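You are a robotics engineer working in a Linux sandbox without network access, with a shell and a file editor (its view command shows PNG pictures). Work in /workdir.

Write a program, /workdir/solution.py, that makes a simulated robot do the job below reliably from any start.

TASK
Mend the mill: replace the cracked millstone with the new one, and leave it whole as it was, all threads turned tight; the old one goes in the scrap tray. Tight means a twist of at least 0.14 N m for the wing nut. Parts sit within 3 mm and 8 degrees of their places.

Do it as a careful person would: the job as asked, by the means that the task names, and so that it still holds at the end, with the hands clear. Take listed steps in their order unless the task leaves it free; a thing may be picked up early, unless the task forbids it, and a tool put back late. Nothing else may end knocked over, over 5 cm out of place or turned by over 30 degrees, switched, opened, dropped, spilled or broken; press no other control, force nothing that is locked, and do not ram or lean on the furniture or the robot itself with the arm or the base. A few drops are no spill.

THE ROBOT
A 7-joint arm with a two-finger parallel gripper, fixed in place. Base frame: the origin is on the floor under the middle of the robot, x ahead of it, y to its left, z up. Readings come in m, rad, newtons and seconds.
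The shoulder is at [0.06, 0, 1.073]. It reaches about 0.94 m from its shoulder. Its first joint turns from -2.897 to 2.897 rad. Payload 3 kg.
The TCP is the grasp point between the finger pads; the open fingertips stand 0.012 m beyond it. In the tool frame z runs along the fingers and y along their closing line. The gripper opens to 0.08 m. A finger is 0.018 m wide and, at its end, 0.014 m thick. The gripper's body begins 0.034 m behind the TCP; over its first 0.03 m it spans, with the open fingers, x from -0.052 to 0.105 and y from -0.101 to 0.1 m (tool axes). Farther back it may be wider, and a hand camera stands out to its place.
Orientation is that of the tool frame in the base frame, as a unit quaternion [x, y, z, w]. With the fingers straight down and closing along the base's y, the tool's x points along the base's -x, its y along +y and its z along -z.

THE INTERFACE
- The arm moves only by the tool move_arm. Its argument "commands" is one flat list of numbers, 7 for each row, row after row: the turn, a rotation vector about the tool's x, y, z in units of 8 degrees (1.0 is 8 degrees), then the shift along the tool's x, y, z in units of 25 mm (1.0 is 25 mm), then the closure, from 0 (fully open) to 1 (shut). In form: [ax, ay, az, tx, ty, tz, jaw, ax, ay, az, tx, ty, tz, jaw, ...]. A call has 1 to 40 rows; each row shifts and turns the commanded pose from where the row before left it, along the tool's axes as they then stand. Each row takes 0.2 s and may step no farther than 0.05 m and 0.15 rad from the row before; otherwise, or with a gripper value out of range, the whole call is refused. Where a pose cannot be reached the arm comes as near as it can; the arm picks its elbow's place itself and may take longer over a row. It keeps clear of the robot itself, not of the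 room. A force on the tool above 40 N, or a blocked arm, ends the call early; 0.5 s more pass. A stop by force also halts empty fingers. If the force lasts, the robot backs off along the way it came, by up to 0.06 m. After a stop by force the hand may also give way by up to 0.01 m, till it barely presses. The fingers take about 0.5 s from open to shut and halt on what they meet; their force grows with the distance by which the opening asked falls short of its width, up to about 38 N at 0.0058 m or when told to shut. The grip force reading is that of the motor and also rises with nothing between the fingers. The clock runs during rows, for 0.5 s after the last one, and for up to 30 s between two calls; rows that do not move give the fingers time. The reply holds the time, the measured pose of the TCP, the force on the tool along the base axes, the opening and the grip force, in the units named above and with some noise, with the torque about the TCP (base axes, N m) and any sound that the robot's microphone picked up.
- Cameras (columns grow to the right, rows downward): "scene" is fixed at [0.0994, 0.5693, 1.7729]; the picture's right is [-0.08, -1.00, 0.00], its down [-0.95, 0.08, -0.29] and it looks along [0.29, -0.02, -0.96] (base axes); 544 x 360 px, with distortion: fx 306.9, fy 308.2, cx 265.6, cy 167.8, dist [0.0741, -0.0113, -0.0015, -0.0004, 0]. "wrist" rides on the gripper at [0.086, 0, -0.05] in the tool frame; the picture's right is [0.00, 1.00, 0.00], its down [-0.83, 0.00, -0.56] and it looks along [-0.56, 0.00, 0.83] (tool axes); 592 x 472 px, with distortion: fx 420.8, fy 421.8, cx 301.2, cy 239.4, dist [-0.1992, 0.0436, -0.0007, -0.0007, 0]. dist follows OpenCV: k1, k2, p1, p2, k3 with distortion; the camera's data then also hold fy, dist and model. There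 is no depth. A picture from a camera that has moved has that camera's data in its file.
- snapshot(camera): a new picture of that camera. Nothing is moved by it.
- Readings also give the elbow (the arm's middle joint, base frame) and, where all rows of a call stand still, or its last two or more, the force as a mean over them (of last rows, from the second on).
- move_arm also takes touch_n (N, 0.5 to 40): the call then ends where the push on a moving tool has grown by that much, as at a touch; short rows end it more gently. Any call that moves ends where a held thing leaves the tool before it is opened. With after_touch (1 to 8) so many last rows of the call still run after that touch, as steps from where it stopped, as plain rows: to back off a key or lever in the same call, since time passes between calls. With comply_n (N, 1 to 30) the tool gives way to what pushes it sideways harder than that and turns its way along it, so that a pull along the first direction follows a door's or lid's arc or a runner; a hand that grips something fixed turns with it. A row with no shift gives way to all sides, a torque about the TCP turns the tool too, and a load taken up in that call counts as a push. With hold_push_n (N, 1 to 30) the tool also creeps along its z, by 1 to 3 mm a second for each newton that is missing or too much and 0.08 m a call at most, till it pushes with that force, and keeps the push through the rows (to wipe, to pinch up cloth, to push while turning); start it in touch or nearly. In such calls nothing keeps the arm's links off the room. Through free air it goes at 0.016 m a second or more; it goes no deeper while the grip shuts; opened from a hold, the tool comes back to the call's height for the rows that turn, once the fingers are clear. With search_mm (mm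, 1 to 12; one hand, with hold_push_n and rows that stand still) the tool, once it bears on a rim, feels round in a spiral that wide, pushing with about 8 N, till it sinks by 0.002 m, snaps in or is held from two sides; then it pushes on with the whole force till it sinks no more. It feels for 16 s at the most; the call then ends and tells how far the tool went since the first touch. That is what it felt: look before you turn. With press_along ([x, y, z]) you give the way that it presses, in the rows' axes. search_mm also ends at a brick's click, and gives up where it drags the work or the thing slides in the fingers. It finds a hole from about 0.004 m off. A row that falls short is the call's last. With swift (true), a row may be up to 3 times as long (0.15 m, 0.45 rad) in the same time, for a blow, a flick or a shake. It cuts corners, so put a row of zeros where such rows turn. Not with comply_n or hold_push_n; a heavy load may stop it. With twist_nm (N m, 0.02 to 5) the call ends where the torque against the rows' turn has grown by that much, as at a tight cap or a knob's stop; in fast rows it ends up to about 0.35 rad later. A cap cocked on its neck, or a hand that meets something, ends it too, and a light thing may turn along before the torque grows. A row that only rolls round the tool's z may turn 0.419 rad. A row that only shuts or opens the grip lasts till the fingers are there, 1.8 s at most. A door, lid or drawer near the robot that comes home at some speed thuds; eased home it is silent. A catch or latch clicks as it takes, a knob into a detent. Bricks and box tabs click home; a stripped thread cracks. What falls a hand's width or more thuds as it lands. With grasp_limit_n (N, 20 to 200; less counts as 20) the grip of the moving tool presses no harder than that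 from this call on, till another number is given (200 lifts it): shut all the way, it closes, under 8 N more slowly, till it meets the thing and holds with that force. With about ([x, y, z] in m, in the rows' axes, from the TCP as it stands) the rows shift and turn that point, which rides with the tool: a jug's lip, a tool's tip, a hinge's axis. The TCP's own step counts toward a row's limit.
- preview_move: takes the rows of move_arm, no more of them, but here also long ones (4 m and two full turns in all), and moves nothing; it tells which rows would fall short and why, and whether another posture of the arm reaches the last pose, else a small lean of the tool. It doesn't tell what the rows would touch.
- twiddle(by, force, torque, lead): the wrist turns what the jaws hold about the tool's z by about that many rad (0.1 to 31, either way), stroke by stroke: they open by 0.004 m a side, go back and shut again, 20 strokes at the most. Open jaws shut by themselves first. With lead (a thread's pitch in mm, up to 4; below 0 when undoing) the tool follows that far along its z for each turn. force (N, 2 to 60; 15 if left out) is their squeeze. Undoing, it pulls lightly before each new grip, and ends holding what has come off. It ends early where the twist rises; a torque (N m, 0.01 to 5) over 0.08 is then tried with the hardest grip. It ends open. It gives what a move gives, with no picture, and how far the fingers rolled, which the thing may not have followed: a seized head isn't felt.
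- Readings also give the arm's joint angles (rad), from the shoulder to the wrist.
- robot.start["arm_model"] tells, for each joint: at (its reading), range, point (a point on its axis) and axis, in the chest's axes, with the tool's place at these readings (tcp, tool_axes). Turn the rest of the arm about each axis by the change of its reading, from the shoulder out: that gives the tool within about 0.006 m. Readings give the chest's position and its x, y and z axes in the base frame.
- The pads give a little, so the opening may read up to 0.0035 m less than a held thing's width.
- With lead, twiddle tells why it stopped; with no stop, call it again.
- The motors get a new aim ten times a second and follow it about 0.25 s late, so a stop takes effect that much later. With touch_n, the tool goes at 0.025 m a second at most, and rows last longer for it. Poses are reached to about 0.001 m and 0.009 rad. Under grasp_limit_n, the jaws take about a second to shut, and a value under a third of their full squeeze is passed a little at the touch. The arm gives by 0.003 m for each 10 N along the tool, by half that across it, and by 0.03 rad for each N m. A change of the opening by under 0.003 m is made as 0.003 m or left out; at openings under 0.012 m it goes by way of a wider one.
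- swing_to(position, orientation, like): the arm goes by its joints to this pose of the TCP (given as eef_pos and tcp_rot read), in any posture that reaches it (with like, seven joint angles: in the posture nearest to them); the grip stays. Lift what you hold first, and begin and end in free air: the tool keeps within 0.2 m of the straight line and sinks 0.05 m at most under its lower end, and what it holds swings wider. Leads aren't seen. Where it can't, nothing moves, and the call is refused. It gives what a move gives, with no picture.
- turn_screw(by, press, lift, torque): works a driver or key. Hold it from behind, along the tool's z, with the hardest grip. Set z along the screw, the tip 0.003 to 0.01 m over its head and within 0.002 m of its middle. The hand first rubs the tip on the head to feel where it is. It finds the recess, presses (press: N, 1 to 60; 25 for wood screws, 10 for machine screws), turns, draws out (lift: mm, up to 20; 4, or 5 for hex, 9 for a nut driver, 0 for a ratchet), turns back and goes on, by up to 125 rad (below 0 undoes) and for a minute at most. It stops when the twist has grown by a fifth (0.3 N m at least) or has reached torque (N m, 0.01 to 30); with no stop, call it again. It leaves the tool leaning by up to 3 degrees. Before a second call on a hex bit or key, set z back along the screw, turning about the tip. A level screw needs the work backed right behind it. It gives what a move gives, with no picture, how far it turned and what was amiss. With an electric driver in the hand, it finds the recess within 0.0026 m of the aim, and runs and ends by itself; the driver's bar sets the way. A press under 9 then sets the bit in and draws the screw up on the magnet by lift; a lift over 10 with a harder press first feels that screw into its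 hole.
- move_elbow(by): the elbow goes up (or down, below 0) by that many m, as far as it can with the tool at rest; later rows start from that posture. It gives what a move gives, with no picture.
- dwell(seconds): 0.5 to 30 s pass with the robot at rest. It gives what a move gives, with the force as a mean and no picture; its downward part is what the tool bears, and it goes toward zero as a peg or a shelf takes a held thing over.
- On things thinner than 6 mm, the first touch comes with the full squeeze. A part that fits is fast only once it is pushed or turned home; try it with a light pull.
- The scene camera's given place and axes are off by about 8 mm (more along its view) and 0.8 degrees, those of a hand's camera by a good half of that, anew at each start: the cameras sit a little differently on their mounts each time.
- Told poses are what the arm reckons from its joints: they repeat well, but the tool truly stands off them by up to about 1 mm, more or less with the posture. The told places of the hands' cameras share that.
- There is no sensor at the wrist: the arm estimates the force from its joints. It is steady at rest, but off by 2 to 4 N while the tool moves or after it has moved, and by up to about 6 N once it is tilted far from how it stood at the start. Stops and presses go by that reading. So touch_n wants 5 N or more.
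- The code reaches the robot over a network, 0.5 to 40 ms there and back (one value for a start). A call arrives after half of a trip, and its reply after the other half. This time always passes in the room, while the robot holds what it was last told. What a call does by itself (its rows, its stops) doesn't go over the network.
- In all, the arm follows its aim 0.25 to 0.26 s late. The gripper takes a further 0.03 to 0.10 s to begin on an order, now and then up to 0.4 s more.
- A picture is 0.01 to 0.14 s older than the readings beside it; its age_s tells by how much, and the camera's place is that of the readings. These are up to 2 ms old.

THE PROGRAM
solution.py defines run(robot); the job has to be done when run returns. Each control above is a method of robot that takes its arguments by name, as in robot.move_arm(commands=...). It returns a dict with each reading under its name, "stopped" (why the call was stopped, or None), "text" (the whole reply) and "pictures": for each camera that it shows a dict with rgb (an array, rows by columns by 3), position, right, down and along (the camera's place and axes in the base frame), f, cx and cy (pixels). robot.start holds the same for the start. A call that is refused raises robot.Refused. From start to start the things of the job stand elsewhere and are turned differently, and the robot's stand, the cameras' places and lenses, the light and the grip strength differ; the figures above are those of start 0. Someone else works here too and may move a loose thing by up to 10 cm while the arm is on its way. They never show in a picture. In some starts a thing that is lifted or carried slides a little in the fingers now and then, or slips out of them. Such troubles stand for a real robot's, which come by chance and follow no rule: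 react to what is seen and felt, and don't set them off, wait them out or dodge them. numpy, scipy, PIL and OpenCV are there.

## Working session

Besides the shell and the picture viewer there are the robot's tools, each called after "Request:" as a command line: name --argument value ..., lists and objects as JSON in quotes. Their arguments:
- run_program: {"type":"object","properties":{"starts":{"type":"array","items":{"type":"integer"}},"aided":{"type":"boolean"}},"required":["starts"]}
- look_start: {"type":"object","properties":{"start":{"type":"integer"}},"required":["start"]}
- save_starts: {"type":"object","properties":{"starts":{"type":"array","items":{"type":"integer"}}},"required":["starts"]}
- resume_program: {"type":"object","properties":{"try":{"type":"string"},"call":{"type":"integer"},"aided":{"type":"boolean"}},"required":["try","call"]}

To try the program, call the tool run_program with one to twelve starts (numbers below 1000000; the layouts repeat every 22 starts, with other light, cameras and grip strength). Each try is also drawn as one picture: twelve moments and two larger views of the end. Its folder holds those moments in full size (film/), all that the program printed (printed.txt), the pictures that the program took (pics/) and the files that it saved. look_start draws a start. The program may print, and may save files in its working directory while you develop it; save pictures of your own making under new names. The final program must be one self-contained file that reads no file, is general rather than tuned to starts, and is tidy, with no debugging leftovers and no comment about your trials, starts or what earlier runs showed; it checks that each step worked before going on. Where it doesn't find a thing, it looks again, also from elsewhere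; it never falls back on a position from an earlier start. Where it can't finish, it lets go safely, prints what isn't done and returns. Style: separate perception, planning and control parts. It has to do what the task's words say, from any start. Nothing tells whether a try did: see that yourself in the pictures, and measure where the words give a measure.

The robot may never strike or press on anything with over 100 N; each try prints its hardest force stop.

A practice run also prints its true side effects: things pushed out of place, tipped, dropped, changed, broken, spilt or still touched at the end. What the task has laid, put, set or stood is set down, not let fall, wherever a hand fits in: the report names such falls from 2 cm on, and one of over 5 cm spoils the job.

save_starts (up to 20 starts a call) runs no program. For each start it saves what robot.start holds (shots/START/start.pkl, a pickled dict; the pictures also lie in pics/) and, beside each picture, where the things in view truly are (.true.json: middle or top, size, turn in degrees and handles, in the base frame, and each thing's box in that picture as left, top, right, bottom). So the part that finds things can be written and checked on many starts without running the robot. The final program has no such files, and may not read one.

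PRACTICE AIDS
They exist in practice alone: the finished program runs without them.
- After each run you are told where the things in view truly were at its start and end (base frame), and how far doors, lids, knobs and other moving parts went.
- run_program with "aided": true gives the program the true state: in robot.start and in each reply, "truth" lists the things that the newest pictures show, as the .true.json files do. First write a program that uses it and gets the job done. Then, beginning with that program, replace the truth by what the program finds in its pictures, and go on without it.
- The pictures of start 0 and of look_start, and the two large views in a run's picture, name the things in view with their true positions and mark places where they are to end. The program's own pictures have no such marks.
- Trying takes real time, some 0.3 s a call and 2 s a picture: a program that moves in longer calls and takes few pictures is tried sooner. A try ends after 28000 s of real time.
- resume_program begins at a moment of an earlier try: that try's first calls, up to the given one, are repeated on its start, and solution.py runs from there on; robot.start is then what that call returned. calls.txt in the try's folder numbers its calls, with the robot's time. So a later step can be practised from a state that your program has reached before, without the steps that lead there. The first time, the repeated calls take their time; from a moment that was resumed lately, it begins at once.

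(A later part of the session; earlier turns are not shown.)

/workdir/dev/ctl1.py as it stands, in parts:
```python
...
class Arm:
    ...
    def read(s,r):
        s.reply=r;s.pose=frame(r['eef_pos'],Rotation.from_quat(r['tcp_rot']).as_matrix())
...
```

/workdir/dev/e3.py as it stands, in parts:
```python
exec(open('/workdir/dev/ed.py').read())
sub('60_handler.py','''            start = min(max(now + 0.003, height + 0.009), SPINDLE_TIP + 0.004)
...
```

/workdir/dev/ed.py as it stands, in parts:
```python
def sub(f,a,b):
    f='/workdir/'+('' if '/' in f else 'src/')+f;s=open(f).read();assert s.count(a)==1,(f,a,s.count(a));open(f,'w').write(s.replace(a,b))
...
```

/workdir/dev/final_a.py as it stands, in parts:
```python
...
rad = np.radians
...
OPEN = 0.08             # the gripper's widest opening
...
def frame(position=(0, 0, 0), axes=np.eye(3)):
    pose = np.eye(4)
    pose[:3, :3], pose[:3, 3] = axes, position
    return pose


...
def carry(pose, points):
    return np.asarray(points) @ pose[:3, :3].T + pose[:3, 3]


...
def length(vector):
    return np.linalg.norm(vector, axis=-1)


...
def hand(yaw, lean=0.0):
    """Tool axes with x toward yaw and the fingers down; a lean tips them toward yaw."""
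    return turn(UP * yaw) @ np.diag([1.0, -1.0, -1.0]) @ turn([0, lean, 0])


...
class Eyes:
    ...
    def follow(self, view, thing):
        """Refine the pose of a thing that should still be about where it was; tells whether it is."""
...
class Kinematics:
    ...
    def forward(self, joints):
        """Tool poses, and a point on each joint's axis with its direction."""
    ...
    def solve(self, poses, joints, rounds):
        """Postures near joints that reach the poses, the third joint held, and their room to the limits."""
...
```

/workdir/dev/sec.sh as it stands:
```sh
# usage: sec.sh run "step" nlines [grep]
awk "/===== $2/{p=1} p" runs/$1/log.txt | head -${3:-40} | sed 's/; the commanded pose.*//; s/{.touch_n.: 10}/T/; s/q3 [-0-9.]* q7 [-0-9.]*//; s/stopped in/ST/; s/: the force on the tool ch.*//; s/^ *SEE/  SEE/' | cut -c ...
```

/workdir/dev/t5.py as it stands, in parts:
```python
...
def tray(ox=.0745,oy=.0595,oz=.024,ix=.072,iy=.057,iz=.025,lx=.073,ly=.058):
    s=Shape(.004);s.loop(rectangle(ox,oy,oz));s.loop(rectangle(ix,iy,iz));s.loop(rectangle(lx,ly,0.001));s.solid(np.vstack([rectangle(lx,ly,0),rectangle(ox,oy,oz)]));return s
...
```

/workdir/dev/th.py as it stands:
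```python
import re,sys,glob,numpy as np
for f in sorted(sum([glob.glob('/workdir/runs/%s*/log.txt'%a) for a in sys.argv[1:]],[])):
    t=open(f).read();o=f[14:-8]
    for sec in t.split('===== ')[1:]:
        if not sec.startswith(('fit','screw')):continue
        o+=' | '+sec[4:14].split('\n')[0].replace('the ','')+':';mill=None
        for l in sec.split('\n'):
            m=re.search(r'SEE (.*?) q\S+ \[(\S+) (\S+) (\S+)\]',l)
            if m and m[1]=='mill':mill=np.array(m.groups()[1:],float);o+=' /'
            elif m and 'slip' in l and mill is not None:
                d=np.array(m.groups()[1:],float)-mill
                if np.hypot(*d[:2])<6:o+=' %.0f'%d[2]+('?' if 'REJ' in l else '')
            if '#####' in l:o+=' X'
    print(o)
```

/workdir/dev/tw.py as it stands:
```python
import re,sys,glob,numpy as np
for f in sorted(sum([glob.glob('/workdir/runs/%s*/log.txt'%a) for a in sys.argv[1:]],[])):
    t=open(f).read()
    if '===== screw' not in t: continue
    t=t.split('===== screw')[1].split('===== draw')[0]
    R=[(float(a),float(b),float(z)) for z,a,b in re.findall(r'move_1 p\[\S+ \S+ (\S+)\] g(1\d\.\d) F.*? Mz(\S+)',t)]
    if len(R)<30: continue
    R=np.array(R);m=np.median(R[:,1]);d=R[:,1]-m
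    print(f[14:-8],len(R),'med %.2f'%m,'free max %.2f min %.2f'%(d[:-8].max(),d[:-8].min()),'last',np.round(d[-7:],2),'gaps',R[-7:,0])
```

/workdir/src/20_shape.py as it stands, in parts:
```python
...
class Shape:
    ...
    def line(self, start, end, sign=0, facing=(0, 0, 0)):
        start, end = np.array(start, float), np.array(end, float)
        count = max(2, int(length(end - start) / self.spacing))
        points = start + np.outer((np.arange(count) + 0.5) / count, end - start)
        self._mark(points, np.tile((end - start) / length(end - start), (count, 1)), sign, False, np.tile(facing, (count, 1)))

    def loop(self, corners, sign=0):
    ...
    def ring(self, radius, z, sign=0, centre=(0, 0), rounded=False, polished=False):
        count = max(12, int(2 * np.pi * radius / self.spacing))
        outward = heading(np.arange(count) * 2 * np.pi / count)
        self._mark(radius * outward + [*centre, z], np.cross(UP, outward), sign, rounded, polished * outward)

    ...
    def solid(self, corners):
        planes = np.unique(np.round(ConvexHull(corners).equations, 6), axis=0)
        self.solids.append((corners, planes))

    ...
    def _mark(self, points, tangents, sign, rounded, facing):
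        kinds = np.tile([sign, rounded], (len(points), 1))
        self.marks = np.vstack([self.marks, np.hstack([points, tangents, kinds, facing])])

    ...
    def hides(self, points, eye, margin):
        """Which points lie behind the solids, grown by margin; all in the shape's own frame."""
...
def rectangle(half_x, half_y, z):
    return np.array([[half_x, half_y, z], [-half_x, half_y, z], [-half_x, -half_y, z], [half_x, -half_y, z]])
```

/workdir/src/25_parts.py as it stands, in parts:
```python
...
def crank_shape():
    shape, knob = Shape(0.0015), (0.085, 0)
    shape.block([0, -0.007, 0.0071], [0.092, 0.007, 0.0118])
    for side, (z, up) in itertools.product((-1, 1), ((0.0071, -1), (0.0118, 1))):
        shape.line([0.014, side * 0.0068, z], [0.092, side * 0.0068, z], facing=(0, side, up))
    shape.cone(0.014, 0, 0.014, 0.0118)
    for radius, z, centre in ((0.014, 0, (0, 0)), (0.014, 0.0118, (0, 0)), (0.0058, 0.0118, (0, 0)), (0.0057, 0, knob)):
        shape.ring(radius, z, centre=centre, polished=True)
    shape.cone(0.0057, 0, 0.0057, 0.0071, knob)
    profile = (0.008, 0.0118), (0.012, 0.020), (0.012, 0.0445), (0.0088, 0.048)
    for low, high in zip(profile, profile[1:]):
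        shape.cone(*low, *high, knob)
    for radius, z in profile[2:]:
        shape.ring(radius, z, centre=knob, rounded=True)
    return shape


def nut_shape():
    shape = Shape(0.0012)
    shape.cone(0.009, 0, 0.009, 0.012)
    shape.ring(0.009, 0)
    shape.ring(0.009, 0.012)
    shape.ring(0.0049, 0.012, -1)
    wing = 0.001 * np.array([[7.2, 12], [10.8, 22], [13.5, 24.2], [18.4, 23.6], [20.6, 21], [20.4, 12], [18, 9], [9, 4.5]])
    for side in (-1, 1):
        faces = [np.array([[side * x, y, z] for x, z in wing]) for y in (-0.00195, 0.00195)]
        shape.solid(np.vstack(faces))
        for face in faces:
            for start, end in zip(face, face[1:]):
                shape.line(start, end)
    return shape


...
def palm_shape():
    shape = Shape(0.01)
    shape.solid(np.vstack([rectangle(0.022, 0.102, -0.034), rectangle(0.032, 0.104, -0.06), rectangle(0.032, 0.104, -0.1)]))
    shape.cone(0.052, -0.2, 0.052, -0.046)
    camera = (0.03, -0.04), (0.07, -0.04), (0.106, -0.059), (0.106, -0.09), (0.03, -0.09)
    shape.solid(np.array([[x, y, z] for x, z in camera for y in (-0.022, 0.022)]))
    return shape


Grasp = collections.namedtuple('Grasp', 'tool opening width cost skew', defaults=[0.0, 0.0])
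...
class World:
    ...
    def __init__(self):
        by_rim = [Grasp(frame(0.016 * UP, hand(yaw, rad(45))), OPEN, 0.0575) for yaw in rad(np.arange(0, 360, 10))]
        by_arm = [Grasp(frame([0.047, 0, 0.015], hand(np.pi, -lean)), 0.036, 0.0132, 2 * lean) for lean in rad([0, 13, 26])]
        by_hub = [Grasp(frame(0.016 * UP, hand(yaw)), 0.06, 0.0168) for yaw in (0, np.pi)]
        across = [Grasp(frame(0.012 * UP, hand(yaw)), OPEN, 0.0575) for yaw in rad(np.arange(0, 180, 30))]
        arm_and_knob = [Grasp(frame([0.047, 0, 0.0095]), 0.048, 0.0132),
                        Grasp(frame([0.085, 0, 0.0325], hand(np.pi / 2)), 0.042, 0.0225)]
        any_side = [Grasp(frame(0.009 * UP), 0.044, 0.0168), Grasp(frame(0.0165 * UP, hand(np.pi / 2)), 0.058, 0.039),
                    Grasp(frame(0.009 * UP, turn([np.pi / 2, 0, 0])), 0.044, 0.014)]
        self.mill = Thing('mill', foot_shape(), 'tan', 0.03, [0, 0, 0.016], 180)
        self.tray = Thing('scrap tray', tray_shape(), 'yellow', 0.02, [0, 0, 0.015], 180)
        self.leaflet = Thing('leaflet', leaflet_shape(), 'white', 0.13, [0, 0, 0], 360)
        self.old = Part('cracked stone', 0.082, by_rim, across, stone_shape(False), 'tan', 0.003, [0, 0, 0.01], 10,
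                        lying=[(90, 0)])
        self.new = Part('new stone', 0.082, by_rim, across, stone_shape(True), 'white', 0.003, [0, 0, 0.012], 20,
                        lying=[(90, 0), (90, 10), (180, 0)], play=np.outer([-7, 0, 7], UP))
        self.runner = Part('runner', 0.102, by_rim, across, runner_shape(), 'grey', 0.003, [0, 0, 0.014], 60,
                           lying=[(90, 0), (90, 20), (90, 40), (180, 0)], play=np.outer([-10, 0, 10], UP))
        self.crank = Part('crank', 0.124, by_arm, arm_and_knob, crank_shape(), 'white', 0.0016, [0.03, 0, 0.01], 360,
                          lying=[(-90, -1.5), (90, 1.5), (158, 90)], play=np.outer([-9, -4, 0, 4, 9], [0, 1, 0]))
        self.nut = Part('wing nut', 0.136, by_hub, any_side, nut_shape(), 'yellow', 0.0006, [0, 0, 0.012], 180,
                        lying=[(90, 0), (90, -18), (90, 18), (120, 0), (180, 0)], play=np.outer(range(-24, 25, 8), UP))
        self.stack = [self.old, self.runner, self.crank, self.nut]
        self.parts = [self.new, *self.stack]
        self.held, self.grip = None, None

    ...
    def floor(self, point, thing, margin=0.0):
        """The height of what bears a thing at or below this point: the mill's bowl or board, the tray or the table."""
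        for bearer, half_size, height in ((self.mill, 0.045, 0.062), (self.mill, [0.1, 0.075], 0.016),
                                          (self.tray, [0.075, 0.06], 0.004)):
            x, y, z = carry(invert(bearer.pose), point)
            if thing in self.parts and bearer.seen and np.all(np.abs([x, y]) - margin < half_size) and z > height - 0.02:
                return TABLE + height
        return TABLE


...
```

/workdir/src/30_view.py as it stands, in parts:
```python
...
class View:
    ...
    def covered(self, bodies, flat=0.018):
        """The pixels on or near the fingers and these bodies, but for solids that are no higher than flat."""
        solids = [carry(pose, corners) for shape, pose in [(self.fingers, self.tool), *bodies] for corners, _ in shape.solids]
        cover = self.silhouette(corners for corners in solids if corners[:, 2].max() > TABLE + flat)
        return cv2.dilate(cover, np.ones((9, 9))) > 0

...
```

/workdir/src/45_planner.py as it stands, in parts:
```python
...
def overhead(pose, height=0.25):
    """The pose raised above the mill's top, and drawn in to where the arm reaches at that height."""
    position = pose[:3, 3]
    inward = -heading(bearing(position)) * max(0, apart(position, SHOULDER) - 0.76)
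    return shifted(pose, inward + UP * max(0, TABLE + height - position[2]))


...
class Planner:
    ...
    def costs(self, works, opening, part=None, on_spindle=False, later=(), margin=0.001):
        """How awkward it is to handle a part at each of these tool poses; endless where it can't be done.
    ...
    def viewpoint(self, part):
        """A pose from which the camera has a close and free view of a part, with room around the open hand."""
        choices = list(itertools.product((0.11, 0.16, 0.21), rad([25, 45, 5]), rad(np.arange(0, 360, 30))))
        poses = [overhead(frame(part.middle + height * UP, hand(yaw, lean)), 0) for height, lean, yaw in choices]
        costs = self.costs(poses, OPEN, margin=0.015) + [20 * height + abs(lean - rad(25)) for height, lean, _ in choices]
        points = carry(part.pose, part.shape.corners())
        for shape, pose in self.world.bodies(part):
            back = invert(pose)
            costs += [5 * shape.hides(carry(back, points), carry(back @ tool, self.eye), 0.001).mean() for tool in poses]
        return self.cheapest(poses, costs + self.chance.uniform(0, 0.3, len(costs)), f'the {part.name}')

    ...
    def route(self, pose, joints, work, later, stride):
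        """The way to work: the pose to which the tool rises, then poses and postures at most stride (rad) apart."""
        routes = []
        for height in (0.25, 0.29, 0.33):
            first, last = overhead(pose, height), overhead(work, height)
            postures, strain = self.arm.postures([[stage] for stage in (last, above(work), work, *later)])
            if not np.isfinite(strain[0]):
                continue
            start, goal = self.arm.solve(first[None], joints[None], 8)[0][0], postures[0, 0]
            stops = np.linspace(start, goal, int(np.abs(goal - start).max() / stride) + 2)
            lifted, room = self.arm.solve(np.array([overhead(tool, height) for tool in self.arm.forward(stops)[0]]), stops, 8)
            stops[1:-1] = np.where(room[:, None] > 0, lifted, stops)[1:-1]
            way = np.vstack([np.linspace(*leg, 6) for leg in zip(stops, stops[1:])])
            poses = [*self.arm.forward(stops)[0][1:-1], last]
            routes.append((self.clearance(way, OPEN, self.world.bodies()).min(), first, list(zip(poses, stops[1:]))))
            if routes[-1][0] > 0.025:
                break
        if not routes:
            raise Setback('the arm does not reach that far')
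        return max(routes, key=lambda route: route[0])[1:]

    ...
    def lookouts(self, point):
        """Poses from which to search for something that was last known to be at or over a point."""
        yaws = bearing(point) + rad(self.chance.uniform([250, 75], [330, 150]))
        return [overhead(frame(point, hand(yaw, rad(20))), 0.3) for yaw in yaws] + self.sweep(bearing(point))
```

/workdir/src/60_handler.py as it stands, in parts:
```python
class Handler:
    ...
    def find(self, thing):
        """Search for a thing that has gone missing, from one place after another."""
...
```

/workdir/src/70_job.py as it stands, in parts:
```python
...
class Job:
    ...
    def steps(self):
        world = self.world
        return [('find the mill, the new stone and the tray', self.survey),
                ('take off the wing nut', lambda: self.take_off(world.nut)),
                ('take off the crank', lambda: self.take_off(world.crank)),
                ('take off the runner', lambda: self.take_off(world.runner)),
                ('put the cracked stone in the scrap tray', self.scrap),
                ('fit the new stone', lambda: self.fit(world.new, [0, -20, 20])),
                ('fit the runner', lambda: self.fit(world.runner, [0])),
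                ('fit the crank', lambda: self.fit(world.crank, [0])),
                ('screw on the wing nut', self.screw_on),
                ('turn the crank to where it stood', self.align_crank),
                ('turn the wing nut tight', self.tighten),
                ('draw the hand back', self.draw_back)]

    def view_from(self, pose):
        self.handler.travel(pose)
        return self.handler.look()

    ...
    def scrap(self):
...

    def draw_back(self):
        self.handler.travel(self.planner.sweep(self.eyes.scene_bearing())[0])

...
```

View /workdir/runs/050_start103/film.png

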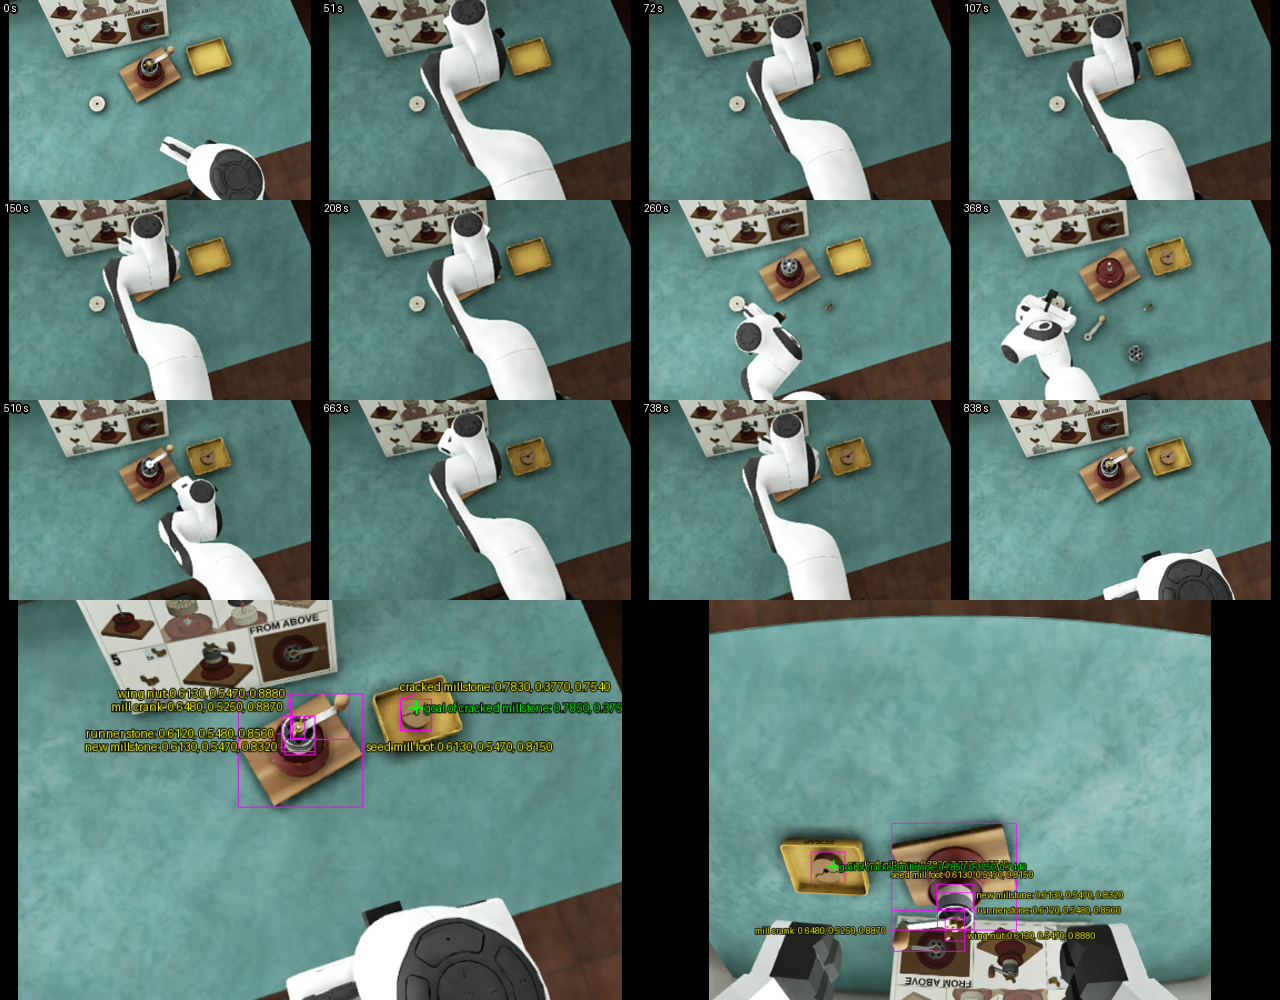

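```bash
cd /workdir; awk 'length>120{print FILENAME": "FNR": "length}' src/*.py; ls runs/050_start103 runs/050_start103/pics | head -20; du -sh runs; df -h . | tail -1
```

```text
src/20_shape.py: 21: 126
src/25_parts.py: 64: 123
src/25_parts.py: 108: 124
src/25_parts.py: 170: 124
src/25_parts.py: 232: 121
src/30_view.py: 104: 126
src/45_planner.py: 113: 122
src/45_planner.py: 117: 121
src/45_planner.py: 167: 126
runs/050_start103:
calls.txt
film
film.png
pics
printed.txt
solution.py

runs/050_start103/pics:
000_scene.json
000_scene.png
000_wrist.json
000_wrist.png
002_wrist.json
002_wrist.png
004_wrist.json
004_wrist.png
008_wrist.json
008_wrist.png
012_wrist.json
3.4G	runs
/dev/vda        252G  4.9G   77G   7% /
```

```bash
cd /workdir; export OMP_NUM_THREADS=1; cat > /tmp/e.py <<'EOF'
exec(open('/workdir/dev/ed.py').read())
f='src/20_shape.py'
sub(f,'''        self._mark(points, np.tile((end - start) / length(end - start), (count, 1)), sign, False, np.tile(facing, (count, 1)))
''','''        tangent = (end - start) / length(end - start)
        self._mark(points, np.tile(tangent, (count, 1)), sign, False, np.tile(facing, (count, 1)))
''')
f='src/25_parts.py'
sub(f,'''    wing = 0.001 * np.array([[7.2, 12], [10.8, 22], [13.5, 24.2], [18.4, 23.6], [20.6, 21], [20.4, 12], [18, 9], [9, 4.5]])
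''','''    wing = 0.001 * np.array([[7.2, 12], [10.8, 22], [13.5, 24.2], [18.4, 23.6],
                             [20.6, 21], [20.4, 12], [18, 9], [9, 4.5]])
''')
sub(f,'''    shape.solid(np.vstack([rectangle(0.022, 0.102, -0.034), rectangle(0.032, 0.104, -0.06), rectangle(0.032, 0.104, -0.1)]))
''','''    sections = (0.022, 0.102, -0.034), (0.032, 0.104, -0.06), (0.032, 0.104, -0.1)
    shape.solid(np.vstack([rectangle(*section) for section in sections]))
''')
sub(f,'''        by_arm = [Grasp(frame([0.047, 0, 0.015], hand(np.pi, -lean)), 0.036, 0.0132, 2 * lean) for lean in rad([0, 13, 26])]
''','''        by_arm = [Grasp(frame([0.047, 0, 0.015], hand(np.pi, -lean)), 0.036, 0.0132, 2 * lean)
                  for lean in rad([0, 13, 26])]
''')
sub(f,'''            if thing in self.parts and bearer.seen and np.all(np.abs([x, y]) - margin < half_size) and z > height - 0.02:
''','''            over = np.all(np.abs([x, y]) - margin < half_size) and z > height - 0.02
            if over and bearer.seen and thing in self.parts:
''')
sub(f,'''    for radius, z, centre in ((0.014, 0, (0, 0)), (0.014, 0.0118, (0, 0)), (0.0058, 0.0118, (0, 0)), (0.0057, 0, knob)):
        shape.ring(radius, z, centre=centre, polished=True)
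''','''    for radius, z in ((0.014, 0), (0.014, 0.0118), (0.0058, 0.0118)):
        shape.ring(radius, z, polished=True)
    shape.ring(0.0057, 0, centre=knob, polished=True)
''')
f='src/30_view.py'
sub(f,'''        solids = [carry(pose, corners) for shape, pose in [(self.fingers, self.tool), *bodies] for corners, _ in shape.solids]
''','''        solids = [carry(pose, corners) for shape, pose in [(self.fingers, self.tool), *bodies]
                  for corners, _ in shape.solids]
''')
f='src/45_planner.py'
sub(f,'''        costs = self.costs(poses, OPEN, margin=0.015) + [20 * height + abs(lean - rad(25)) for height, lean, _ in choices]
''','''        costs = self.costs(poses, OPEN, margin=0.015)
        costs += [20 * height + abs(lean - rad(25)) for height, lean, _ in choices]
''')
sub(f,'''            costs += [5 * shape.hides(carry(back, points), carry(back @ tool, self.eye), 0.001).mean() for tool in poses]
''','''            local = carry(back, points)
            costs += [5 * shape.hides(local, carry(back @ tool, self.eye), 0.001).mean() for tool in poses]
''')
sub(f,'''            lifted, room = self.arm.solve(np.array([overhead(tool, height) for tool in self.arm.forward(stops)[0]]), stops, 8)
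''','''            high = np.array([overhead(tool, height) for tool in self.arm.forward(stops)[0]])
            lifted, room = self.arm.solve(high, stops, 8)
''')
f='src/70_job.py'
sub(f,'''                ('draw the hand back', self.draw_back)]
''','''                ('see that the cracked stone is still in the tray', self.check_scrap),
                ('draw the hand back', self.draw_back)]
''')
sub(f,'''    def draw_back(self):
''','''    def check_scrap(self):
        view = self.view_from(self.planner.lookouts(self.world.tray.position)[0])
        for thing in (self.world.tray, self.world.old):
            thing.seen = self.eyes.follow(view, thing)
            self.handler.find(thing)
        self.scrap()

    def draw_back(self):
''')
EOF
python /tmp/e.py; bash dev/build.sh; awk 'length>120{print FILENAME": "FNR": "length}' src/*.py; python -c "import solution"; rm -f log.txt
```

```text
1865 solution.py
```

Request:
run_program --starts '[66,67,68,69,70,71]' --aided true

```text
start 66: the program ran to its end; ended at 758 s after 633 calls; force stops 0; side effects: none; picture: runs/051_start66/film.png
truly, at the start (base frame, m): seed mill foot middle [0.405, 0.573, 0.815], turned -33.0 degrees; new millstone middle [0.168, 0.645, 0.75], turned 131.0 degrees; runner stone middle [0.405, 0.573, 0.856], turned -33.0 degrees; mill crank middle [0.44, 0.55, 0.887], turned -33.0 degrees; wing nut middle [0.405, 0.573, 0.888], turned -33.0 degrees; cracked millstone middle [0.405, 0.573, 0.832], turned -33.0 degrees; scrap tray top [0.679, 0.41, 0.744], turned -45.0 degrees
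truly, at the end (base frame, m): seed mill foot middle [0.405, 0.572, 0.815], turned -33.0 degrees; new millstone middle [0.405, 0.572, 0.832], turned 87.0 degrees; runner stone middle [0.404, 0.572, 0.856], turned -33.0 degrees; mill crank middle [0.439, 0.548, 0.887], turned -36.0 degrees; wing nut middle [0.405, 0.572, 0.888], turned 16.0 degrees; cracked millstone middle [0.68, 0.412, 0.754], turned 94.0 degrees; scrap tray top [0.679, 0.41, 0.744], turned -45.0 degrees
The mill is mended.

start 67: the program ran to its end; ended at 1032 s after 777 calls; force stops 0; side effects: none; picture: runs/051_start67/film.png
truly, at the start (base frame, m): seed mill foot middle [0.588, 0.545, 0.815], turned -70.0 degrees; new millstone middle [0.417, 0.471, 0.75], turned 19.0 degrees; runner stone middle [0.588, 0.545, 0.856], turned -70.0 degrees; mill crank middle [0.603, 0.506, 0.887], turned -70.0 degrees; wing nut middle [0.588, 0.545, 0.888], turned -70.0 degrees; cracked millstone middle [0.588, 0.545, 0.832], turned -70.0 degrees; scrap tray top [0.785, 0.375, 0.744], turned -45.0 degrees
truly, at the end (base frame, m): seed mill foot middle [0.589, 0.545, 0.815], turned -69.0 degrees; new millstone middle [0.588, 0.545, 0.832], turned 170.0 degrees; runner stone middle [0.589, 0.546, 0.856], turned -69.0 degrees; mill crank middle [0.602, 0.506, 0.887], turned -72.0 degrees; wing nut middle [0.589, 0.545, 0.888], turned 5.0 degrees; cracked millstone middle [0.783, 0.378, 0.754], turned 54.0 degrees; scrap tray top [0.785, 0.375, 0.744], turned -45.0 degrees
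screw on the wing nut: the wing nut slipped out of the fingers
screw on the wing nut: the wing nut slipped out of the fingers
The mill is mended.

start 68: the program ran to its end; ended at 766 s after 629 calls; force stops 0; side effects: none; picture: runs/051_start68/film.png
truly, at the start (base frame, m): seed mill foot middle [0.691, -0.046, 0.815], turned -23.0 degrees; new millstone middle [0.6, 0.108, 0.75], turned 90.0 degrees; runner stone middle [0.691, -0.046, 0.856], turned -23.0 degrees; mill crank middle [0.73, -0.062, 0.887], turned -23.0 degrees; wing nut middle [0.691, -0.046, 0.888], turned -23.0 degrees; cracked millstone middle [0.691, -0.046, 0.832], turned -23.0 degrees; scrap tray top [0.67, -0.34, 0.744], turned -90.0 degrees
truly, at the end (base frame, m): seed mill foot middle [0.69, -0.046, 0.815], turned -23.0 degrees; new millstone middle [0.69, -0.045, 0.832], turned -143.0 degrees; runner stone middle [0.689, -0.045, 0.856], turned -23.0 degrees; mill crank middle [0.728, -0.062, 0.887], turned -25.0 degrees; wing nut middle [0.69, -0.046, 0.888], turned 134.0 degrees; cracked millstone middle [0.67, -0.341, 0.754], turned -46.0 degrees; scrap tray top [0.67, -0.34, 0.744], turned -90.0 degrees
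The mill is mended.

start 69: the program ran to its end; ended at 742 s after 638 calls; force stops 0; side effects: none; picture: runs/051_start69/film.png
truly, at the start (base frame, m): seed mill foot middle [0.5, 0.505, 0.815], turned 19.0 degrees; new millstone middle [0.226, 0.505, 0.75], turned -65.0 degrees; runner stone middle [0.5, 0.505, 0.856], turned 19.0 degrees; mill crank middle [0.54, 0.518, 0.887], turned 19.0 degrees; wing nut middle [0.5, 0.505, 0.888], turned 19.0 degrees; cracked millstone middle [0.5, 0.505, 0.832], turned 19.0 degrees; scrap tray top [0.679, 0.34, 0.744], turned -45.0 degrees
truly, at the end (base frame, m): seed mill foot middle [0.5, 0.503, 0.815], turned 19.0 degrees; new millstone middle [0.5, 0.503, 0.832], turned 78.0 degrees; runner stone middle [0.499, 0.503, 0.856], turned 19.0 degrees; mill crank middle [0.539, 0.516, 0.887], turned 17.0 degrees; wing nut middle [0.5, 0.503, 0.888], turned -175.0 degrees; cracked millstone middle [0.679, 0.339, 0.754], turned 12.0 degrees; scrap tray top [0.679, 0.34, 0.744], turned -45.0 degrees
The mill is mended.

start 70: the program ran to its end; ended at 826 s after 663 calls; force stops 0; side effects: none; picture: runs/051_start70/film.png
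truly, at the start (base frame, m): seed mill foot middle [0.454, 0.696, 0.815], turned -26.0 degrees; new millstone middle [0.521, 0.505, 0.75], turned -23.0 degrees; runner stone middle [0.454, 0.696, 0.856], turned -26.0 degrees; mill crank middle [0.491, 0.678, 0.887], turned -26.0 degrees; wing nut middle [0.454, 0.696, 0.888], turned -26.0 degrees; cracked millstone middle [0.454, 0.696, 0.832], turned -26.0 degrees; scrap tray top [0.75, 0.339, 0.744], turned -45.0 degrees
truly, at the end (base frame, m): seed mill foot middle [0.454, 0.696, 0.815], turned -26.0 degrees; new millstone middle [0.455, 0.696, 0.832], turned -27.0 degrees; runner stone middle [0.453, 0.697, 0.856], turned -25.0 degrees; mill crank middle [0.49, 0.676, 0.887], turned -30.0 degrees; wing nut middle [0.454, 0.696, 0.888], turned 21.0 degrees; cracked millstone middle [0.751, 0.342, 0.754], turned 65.0 degrees; scrap tray top [0.75, 0.34, 0.744], turned -45.0 degrees
fit the crank: the crank is not where it was
The mill is mended.

start 71: the program ran to its end; ended at 791 s after 658 calls; force stops 0; side effects: none; picture: runs/051_start71/film.png
truly, at the start (base frame, m): seed mill foot middle [0.741, 0.37, 0.815], turned -78.0 degrees; new millstone middle [0.555, 0.643, 0.75], turned 118.0 degrees; runner stone middle [0.741, 0.37, 0.856], turned -78.0 degrees; mill crank middle [0.75, 0.329, 0.887], turned -78.0 degrees; wing nut middle [0.741, 0.37, 0.888], turned -78.0 degrees; cracked millstone middle [0.741, 0.37, 0.832], turned -78.0 degrees; scrap tray top [0.67, 0.16, 0.744], turned -90.0 degrees; scrap tray middle [0.67, 0.16, 0.752], turned -90.0 degrees
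truly, at the end (base frame, m): seed mill foot middle [0.741, 0.369, 0.815], turned -78.0 degrees; new millstone middle [0.741, 0.369, 0.832], turned 97.0 degrees; runner stone middle [0.741, 0.369, 0.856], turned -76.0 degrees; mill crank middle [0.749, 0.328, 0.887], turned -80.0 degrees; wing nut middle [0.741, 0.369, 0.888], turned 158.0 degrees; cracked millstone middle [0.668, 0.16, 0.754], turned 104.0 degrees; scrap tray top [0.67, 0.16, 0.744], turned -90.0 degrees
The mill is mended.
```

```bash
cd /workdir; export OMP_NUM_THREADS=1; python dev/tw.py 051; python dev/th.py 051; bash dev/sec.sh 051_start71 "fit the new stone" 45 "SEE|####|ST|hold_push|=====" ; for s in 66 67 68 69 70 71; do bash dev/sec.sh 051_start$s "see that the cracked" 14 "SEE|####"; done
```

```text
051_start66 232 med 0.19 free max 0.37 min -0.14 last [0.41 0.27 0.26 0.25 0.28 0.53 0.89] gaps [16.2 16.3 16.6 16.6 17.  17.1 17.4]
051_start67 235 med 0.05 free max 0.23 min -0.27 last [0.26 0.17 0.21 0.28 0.31 0.55 0.96] gaps [16.2 16.5 16.5 16.7 17.  17.3 17.3]
051_start68 239 med 0.25 free max 0.32 min -0.19 last [0.41 0.51 0.44 0.44 0.4  0.51 0.8 ] gaps [16.  16.  16.1 16.4 16.6 16.7 16.8]
051_start69 242 med 0.23 free max 0.31 min -0.18 last [0.13 0.1  0.24 0.37 0.28 0.1  0.96] gaps [16.1 16.1 16.1 16.3 16.3 16.6 17. ]
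051_start70 236 med -0.01 free max 0.27 min -0.23 last [0.2  0.27 0.18 0.17 0.25 0.41 0.72] gaps [16.3 16.5 16.7 16.7 17.2 17.4 17.6]
051_start71 230 med 0.05 free max 0.22 min -0.21 last [0.14 0.11 0.03 0.08 0.23 0.48 0.85] gaps [16.2 16.2 16.2 16.6 17.1 17.3 17.6]
051_start66 | new st: / 87 82 | runner: / 102 | crank: / 124 | w on w: / 144
051_start67 | new st: / 87 86 88 87 88 87 86 82 | runner: / 102 | crank: / 129 125 | w on w: X X / 143
051_start68 | new st: / 82 | runner: / 103 | crank: / 124 | w on w: / 144
051_start69 | new st: / 88 88 82 | runner: / 102 | crank: / 124 | w on w: / 144
051_start70 | new st: / 88 83 | runner: / 102 | crank: X / 124 | w on w: / 146 144
051_start71 | new st: / 87 87 88 82 | runner: / 102 | crank: / 125 | w on w: / 143
===== fit the new stone
  SEE new stone q0.98 [556.4 642.3 741.0] yaw[-1.1] tilt[0.1] ERR [1.4 -0.7 1.0] yaw [0.9] truetilt 0  
  SEE new stone q1.00 [556.1 642.3 739.4] yaw[-1.0] tilt[0.1] ERR [1.1 -0.6 -0.6] yaw [1.0] truetilt 0  
  SEE new stone q1.00 [743.1 368.2 902.2] yaw[-37.7] tilt[0.2] ERR [1.1 -0.8 0.2] yaw [0.3] truetilt 0 slip [-0.2 -0.2 0.9] [0.1 -0.1 0.2] 
  SEE mill q0.96 [742.5 367.9 739.7] yaw[-77.7] tilt[0.0] ERR [1.5 -1.1 -0.3] yaw [0.3] truetilt 0  
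  SEE new stone q1.00 [742.8 367.9 827.1] yaw[-37.7] tilt[1.7] ERR [1.0 -1.3 0.1] yaw [0.3] truetilt 2 slip [0.1 -0.2 0.7] [0.0 -2.3 0.2] 
c267 t399.0 move_4T p[741.6 369.0 843.6] g59.6 F[0, 1, 2] Mz0.15  ST row 4
  SEE new stone q1.00 [742.6 368.2 826.9] yaw[-57.6] tilt[0.8] ERR [1.5 -1.7 -0.1] yaw [0.4] truetilt 1 slip [-0.1 -0.4 0.9] [0.0 -1.4 0.1] 
c272 t405.4 move_4T p[741.7 368.1 846.3] g58.0 F[0, 0, 1] Mz0.13  ST row 4
  SEE new stone q1.00 [741.6 367.6 827.6] yaw[-22.9] tilt[1.8] ERR [0.9 -1.5 -0.4] yaw [0.1] truetilt 2 slip [-2.4 0.6 1.5] [-3.5 -3.8 3.4] 
c274 t411.9 move_10{'hold_push_n': 6, 'search_mm': 2.5, 'press_along': [-0.7326798654373785, 0.005163170186494495, 0.6805538600700829]} p[742.2 369.2 840.8] g58.0 F[0, 1, 2] M
  SEE new stone q1.00 [742.6 368.4 821.9] yaw[-22.7] tilt[0.6] ERR [1.7 -0.5 -0.1] yaw [0.3] truetilt 1 slip [-2.2 0.5 1.9] [-3.4 -2.9 3.2] 
  SEE scrap tray q0.92 [679.4 408.8 739.3] yaw[-45.0] tilt[0.0] ERR [0.4 -1.2 -8.7] yaw [0.0] truetilt 0  
  SEE cracked stone q1.00 [680.2 411.0 743.9] yaw[87.7] tilt[0.0] ERR [0.2 -1.0 -0.1] yaw [3.7] truetilt 0  
##### The mill is mended.
  SEE scrap tray q0.86 [784.1 374.7 739.8] yaw[-44.9] tilt[0.4] ERR [-0.8 -0.3 -8.2] yaw [0.1] truetilt 0  
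  SEE cracked stone q1.00 [782.3 377.5 744.0] yaw[58.6] tilt[0.0] ERR [-0.7 -0.5 0.0] yaw [4.6] truetilt 0  
##### The mill is mended.
  SEE scrap tray q0.89 [668.3 -339.5 740.2] yaw[-90.0] tilt[0.1] ERR [-1.8 0.5 -7.8] yaw [-0.0] truetilt 0  
  SEE cracked stone q0.99 [667.7 -340.8 744.5] yaw[-39.5] tilt[0.1] ERR [-2.3 0.2 0.5] yaw [-3.5] truetilt 0  
##### The mill is mended.
  SEE scrap tray q0.89 [678.1 340.0 739.6] yaw[-45.0] tilt[0.0] ERR [-0.9 -0.0 -8.4] yaw [0.0] truetilt 0  
  SEE cracked stone q0.97 [678.3 339.9 743.9] yaw[16.6] tilt[0.1] ERR [-0.7 0.9 -0.1] yaw [4.6] truetilt 0  
##### The mill is mended.
  SEE scrap tray q0.82 [750.3 338.6 740.1] yaw[-44.9] tilt[0.5] ERR [0.2 -1.4 -7.9] yaw [0.1] truetilt 0  
  SEE cracked stone q0.96 [751.6 341.2 743.9] yaw[67.9] tilt[0.0] ERR [0.6 -0.8 -0.1] yaw [2.9] truetilt 0  
##### The mill is mended.
  SEE scrap tray q0.89 [671.2 158.1 739.8] yaw[-90.1] tilt[0.1] ERR [1.2 -1.9 -8.2] yaw [-0.1] truetilt 0  
  SEE cracked stone q1.00 [669.4 158.9 743.9] yaw[107.2] tilt[0.0] ERR [1.4 -1.1 -0.1] yaw [3.2] truetilt 0  
##### The mill is mended.
```

Request:
run_program --starts '[72,73,74,75,76,77]' --aided true

```text
start 72: the program ran to its end; ended at 830 s after 653 calls; force stops 0; side effects: none; picture: runs/052_start72/film.png
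truly, at the start (base frame, m): seed mill foot middle [0.765, 0.05, 0.815], turned -89.0 degrees; new millstone middle [0.564, 0.172, 0.75], turned -165.0 degrees; runner stone middle [0.765, 0.05, 0.856], turned -89.0 degrees; mill crank middle [0.766, 0.008, 0.887], turned -89.0 degrees; wing nut middle [0.765, 0.05, 0.888], turned -89.0 degrees; cracked millstone middle [0.765, 0.05, 0.832], turned -89.0 degrees; scrap tray top [0.67, -0.19, 0.744], turned -90.0 degrees
truly, at the end (base frame, m): seed mill foot middle [0.765, 0.05, 0.815], turned -89.0 degrees; new millstone middle [0.765, 0.05, 0.832], turned -90.0 degrees; runner stone middle [0.765, 0.051, 0.856], turned -90.0 degrees; mill crank middle [0.764, 0.009, 0.887], turned -92.0 degrees; wing nut middle [0.765, 0.05, 0.888], turned -39.0 degrees; cracked millstone middle [0.668, -0.19, 0.754], turned 145.0 degrees; scrap tray top [0.67, -0.19, 0.744], turned -90.0 degrees
The mill is mended.

start 73: the program ran to its end; ended at 860 s after 675 calls; force stops 0; side effects: none; picture: runs/052_start73/film.png
truly, at the start (base frame, m): seed mill foot middle [0.659, -0.001, 0.815], turned -128.0 degrees; new millstone middle [0.853, 0.245, 0.75], turned 55.0 degrees; runner stone middle [0.659, -0.001, 0.856], turned -128.0 degrees; mill crank middle [0.634, -0.034, 0.887], turned -128.0 degrees; wing nut middle [0.659, -0.001, 0.888], turned -128.0 degrees; cracked millstone middle [0.659, -0.001, 0.832], turned -128.0 degrees; scrap tray top [0.77, -0.24, 0.744], turned -90.0 degrees
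truly, at the end (base frame, m): seed mill foot middle [0.659, -0.001, 0.815], turned -128.0 degrees; new millstone middle [0.66, -0.001, 0.832], turned -68.0 degrees; runner stone middle [0.659, 0.0, 0.856], turned -127.0 degrees; mill crank middle [0.633, -0.033, 0.887], turned -129.0 degrees; wing nut middle [0.659, -0.001, 0.888], turned 135.0 degrees; cracked millstone middle [0.772, -0.241, 0.754], turned 35.0 degrees; scrap tray top [0.77, -0.24, 0.744], turned -90.0 degrees
fit the runner: the runner is not where it was
fit the crank: the crank is not where it was
The mill is mended.

start 74: the program ran to its end; ended at 770 s after 641 calls; force stops 0; side effects: none; picture: runs/052_start74/film.png
truly, at the start (base frame, m): seed mill foot middle [0.765, -0.109, 0.815], turned -87.0 degrees; new millstone middle [0.481, 0.23, 0.75], turned -72.0 degrees; runner stone middle [0.765, -0.109, 0.856], turned -87.0 degrees; mill crank middle [0.768, -0.151, 0.887], turned -87.0 degrees; wing nut middle [0.765, -0.109, 0.888], turned -87.0 degrees; cracked millstone middle [0.765, -0.109, 0.832], turned -87.0 degrees; scrap tray top [0.586, 0.024, 0.744], turned 95.0 degrees; scrap tray middle [0.586, 0.024, 0.752], turned 95.0 degrees
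truly, at the end (base frame, m): seed mill foot middle [0.766, -0.109, 0.815], turned -87.0 degrees; new millstone middle [0.766, -0.109, 0.832], turned 152.0 degrees; runner stone middle [0.766, -0.108, 0.856], turned -86.0 degrees; mill crank middle [0.768, -0.151, 0.887], turned -88.0 degrees; wing nut middle [0.766, -0.109, 0.888], turned -52.0 degrees; cracked millstone middle [0.585, 0.022, 0.754], turned -125.0 degrees; scrap tray top [0.586, 0.024, 0.744], turned 95.0 degrees
The mill is mended.

start 75: the program ran to its end; ended at 956 s after 749 calls; force stops 0; side effects: none; picture: runs/052_start75/film.png
truly, at the start (base frame, m): seed mill foot middle [0.577, -0.018, 0.815], turned -51.0 degrees; new millstone middle [0.742, 0.203, 0.75], turned 59.0 degrees; runner stone middle [0.577, -0.018, 0.856], turned -51.0 degrees; mill crank middle [0.604, -0.05, 0.887], turned -51.0 degrees; wing nut middle [0.577, -0.018, 0.888], turned -51.0 degrees; cracked millstone middle [0.577, -0.018, 0.832], turned -51.0 degrees; scrap tray top [0.77, -0.24, 0.744], turned -90.0 degrees
truly, at the end (base frame, m): seed mill foot middle [0.577, -0.018, 0.815], turned -51.0 degrees; new millstone middle [0.578, -0.019, 0.832], turned -171.0 degrees; runner stone middle [0.577, -0.018, 0.856], turned -49.0 degrees; mill crank middle [0.603, -0.051, 0.887], turned -53.0 degrees; wing nut middle [0.577, -0.018, 0.888], turned -46.0 degrees; cracked millstone middle [0.771, -0.24, 0.754], turned -67.0 degrees; scrap tray top [0.77, -0.24, 0.744], turned -90.0 degrees
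fit the new stone: the new stone slipped out of the fingers
fit the new stone: the new stone slipped out of the fingers
fit the crank: the crank is not where it was
fit the crank: the crank is not where it was
The mill is mended.

start 76: the program ran to its end; ended at 803 s after 542 calls; force stops 0; side effects: none; picture: runs/052_start76/film.png
truly, at the start (base frame, m): seed mill foot middle [0.497, 0.44, 0.815], turned -54.0 degrees; new millstone middle [0.49, 0.715, 0.75], turned 39.0 degrees; runner stone middle [0.497, 0.44, 0.856], turned -54.0 degrees; mill crank middle [0.521, 0.406, 0.887], turned -54.0 degrees; wing nut middle [0.497, 0.44, 0.888], turned -54.0 degrees; cracked millstone middle [0.497, 0.44, 0.832], turned -54.0 degrees; scrap tray top [0.785, 0.304, 0.744], turned -45.0 degrees
truly, at the end (base frame, m): seed mill foot middle [0.497, 0.44, 0.815], turned -54.0 degrees; new millstone middle [0.496, 0.44, 0.832], turned 6.0 degrees; runner stone middle [0.283, 0.427, 0.754], turned -33.0 degrees; mill crank middle [0.611, 0.237, 0.764], turned -63.0 degrees; wing nut middle [0.356, 0.606, 0.752], turned 0.0 degrees; cracked millstone middle [0.785, 0.302, 0.754], turned 80.0 degrees; scrap tray top [0.785, 0.304, 0.744], turned -45.0 degrees
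fit the runner: the runner is not where it was
fit the runner: the runner is not where it was
fit the runner: the runner is not where it was
fit the runner: the runner is not where it was
fit the runner: the runner is not where it was
fit the runner: the runner is not where it was
fit the runner: the runner is not where it was
fit the runner: the runner is not where it was
fit the runner: the runner is not where it was
fit the runner: the runner is not where it was
fit the runner: the runner is not where it was
fit the runner: the runner is not where it was
fit the runner: the runner is not where it was
fit the runner: the runner is not where it was
fit the runner: the runner is not where it was
fit the runner: the runner is not where it was
Not done: fit the runner; fit the crank; screw on the wing nut; turn the crank to where it stood; turn the wing nut tight; see that the cracked stone is still in the tray; draw the hand back

start 77: the program ran to its end; ended at 1009 s after 724 calls; force stops 0; side effects: none; picture: runs/052_start77/film.png
truly, at the start (base frame, m): seed mill foot middle [0.549, -0.055, 0.815], turned -85.0 degrees; new millstone middle [0.647, 0.106, 0.75], turned -176.0 degrees; runner stone middle [0.549, -0.055, 0.856], turned -85.0 degrees; mill crank middle [0.552, -0.097, 0.887], turned -85.0 degrees; wing nut middle [0.549, -0.055, 0.888], turned -85.0 degrees; cracked millstone middle [0.549, -0.055, 0.832], turned -85.0 degrees; scrap tray top [0.67, -0.34, 0.744], turned -90.0 degrees
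truly, at the end (base frame, m): seed mill foot middle [0.548, -0.055, 0.815], turned -86.0 degrees; new millstone middle [0.549, -0.055, 0.832], turned 94.0 degrees; runner stone middle [0.548, -0.054, 0.856], turned -85.0 degrees; mill crank middle [0.55, -0.097, 0.887], turned -88.0 degrees; wing nut middle [0.548, -0.055, 0.888], turned 132.0 degrees; cracked millstone middle [0.67, -0.34, 0.754], turned -147.0 degrees; scrap tray top [0.67, -0.34, 0.744], turned -90.0 degrees
find the mill, the new stone and the tray: the mill is not where it was first seen
find the mill, the new stone and the tray: the mill is not where it was first seen
find the mill, the new stone and the tray: the mill is not where it was first seen
find the mill, the new stone and the tray: the mill is not where it was first seen
The mill is mended.
```

```bash
cd /workdir; bash dev/sec.sh 052_start76 "fit the runner" 70 "SEE|####|ST|pic|=====" ; echo; bash dev/sec.sh 052_start77 "find the mill" 120 "SEE|####|pic|====="
```

```text
===== fit the runner
c269 pic 033
  SEE runner q0.78 [282.7 425.9 737.9] yaw[-33.3] tilt[0.2] ERR [-0.4 -1.1 -2.1] yaw [-0.3] truetilt 0  
c272 pic 034
  SEE runner q0.48 [282.9 425.5 739.2] yaw[-33.4] tilt[0.2] ERR [-0.2 -1.5 -0.8] yaw [-0.4] truetilt 0  REJECTED
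##### fit the runner: the runner is not where it was
c275 pic 035
  SEE runner q0.95 [283.0 427.7 739.0] yaw[27.2] tilt[0.0] ERR [-0.0 0.7 -1.0] yaw [0.2] truetilt 0  
c282 pic 036
  SEE runner q0.88 [283.2 427.0 738.2] yaw[26.5] tilt[0.2] ERR [0.1 -0.0 -1.8] yaw [-0.5] truetilt 0  
c288 pic 037
  SEE runner q0.75 [282.5 426.0 738.0] yaw[-33.3] tilt[0.3] ERR [-0.5 -1.0 -2.0] yaw [-0.3] truetilt 0  
c291 pic 038
  SEE runner q0.46 [282.7 425.7 739.0] yaw[-33.5] tilt[0.2] ERR [-0.4 -1.3 -1.0] yaw [-0.5] truetilt 0  REJECTED
##### fit the runner: the runner is not where it was
c295 pic 039
  SEE runner q0.94 [283.1 427.6 739.1] yaw[26.9] tilt[0.3] ERR [0.1 0.6 -0.9] yaw [-0.1] truetilt 0  
c303 pic 040
  SEE runner q0.91 [282.5 427.3 737.4] yaw[26.6] tilt[0.2] ERR [-0.5 0.3 -2.6] yaw [-0.4] truetilt 0  
c309 pic 041
  SEE runner q0.80 [282.5 425.9 738.0] yaw[-33.3] tilt[0.3] ERR [-0.6 -1.1 -2.0] yaw [-0.3] truetilt 0  
c312 pic 042
  SEE runner q0.45 [282.6 425.6 738.9] yaw[-33.3] tilt[0.3] ERR [-0.5 -1.4 -1.1] yaw [-0.3] truetilt 0  REJECTED
##### fit the runner: the runner is not where it was
c316 pic 043
  SEE runner q0.95 [283.1 428.0 738.7] yaw[26.9] tilt[0.2] ERR [0.1 1.0 -1.3] yaw [-0.1] truetilt 0  

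===== find the mill, the new stone and the tray
c2 pic 000
c4 pic 001
c7 pic 002
  SEE mill q0.66 [544.6 -46.5 741.9] yaw[-84.8] tilt[1.8] ERR [-2.5 7.0 1.9] yaw [0.2] truetilt 0  
c10 pic 003
c13 pic 004
c16 pic 005
c19 pic 006
c22 pic 007
##### find the mill, the new stone and the tray: the mill is not where it was first seen
c25 pic 008
c27 pic 009
c30 pic 010
  SEE mill q0.66 [545.0 -47.1 742.0] yaw[-84.8] tilt[1.8] ERR [-2.2 6.4 2.0] yaw [0.2] truetilt 0  
c33 pic 011
c36 pic 012
c39 pic 013
c42 pic 014
c45 pic 015
##### find the mill, the new stone and the tray: the mill is not where it was first seen
c48 pic 016
c50 pic 017
c53 pic 018
  SEE mill q0.68 [544.4 -46.7 742.0] yaw[-84.9] tilt[1.9] ERR [-2.6 6.7 2.0] yaw [0.1] truetilt 0  
c56 pic 019
c59 pic 020
c62 pic 021
c65 pic 022
c68 pic 023
##### find the mill, the new stone and the tray: the mill is not where it was first seen
c71 pic 024
c73 pic 025
c76 pic 026
  SEE mill q0.67 [544.4 -46.7 742.0] yaw[-85.1] tilt[1.8] ERR [-2.9 6.8 2.0] yaw [-0.1] truetilt 0  
c79 pic 027
c82 pic 028
c85 pic 029
c88 pic 030
c91 pic 031
##### find the mill, the new stone and the tray: the mill is not where it was first seen
c94 pic 032
c96 pic 033
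c99 pic 034
  SEE mill q0.68 [544.4 -47.3 742.3] yaw[-85.0] tilt[1.8] ERR [-2.8 6.2 2.2] yaw [0.0] truetilt 0  
c102 pic 035
c105 pic 036
c108 pic 037
```

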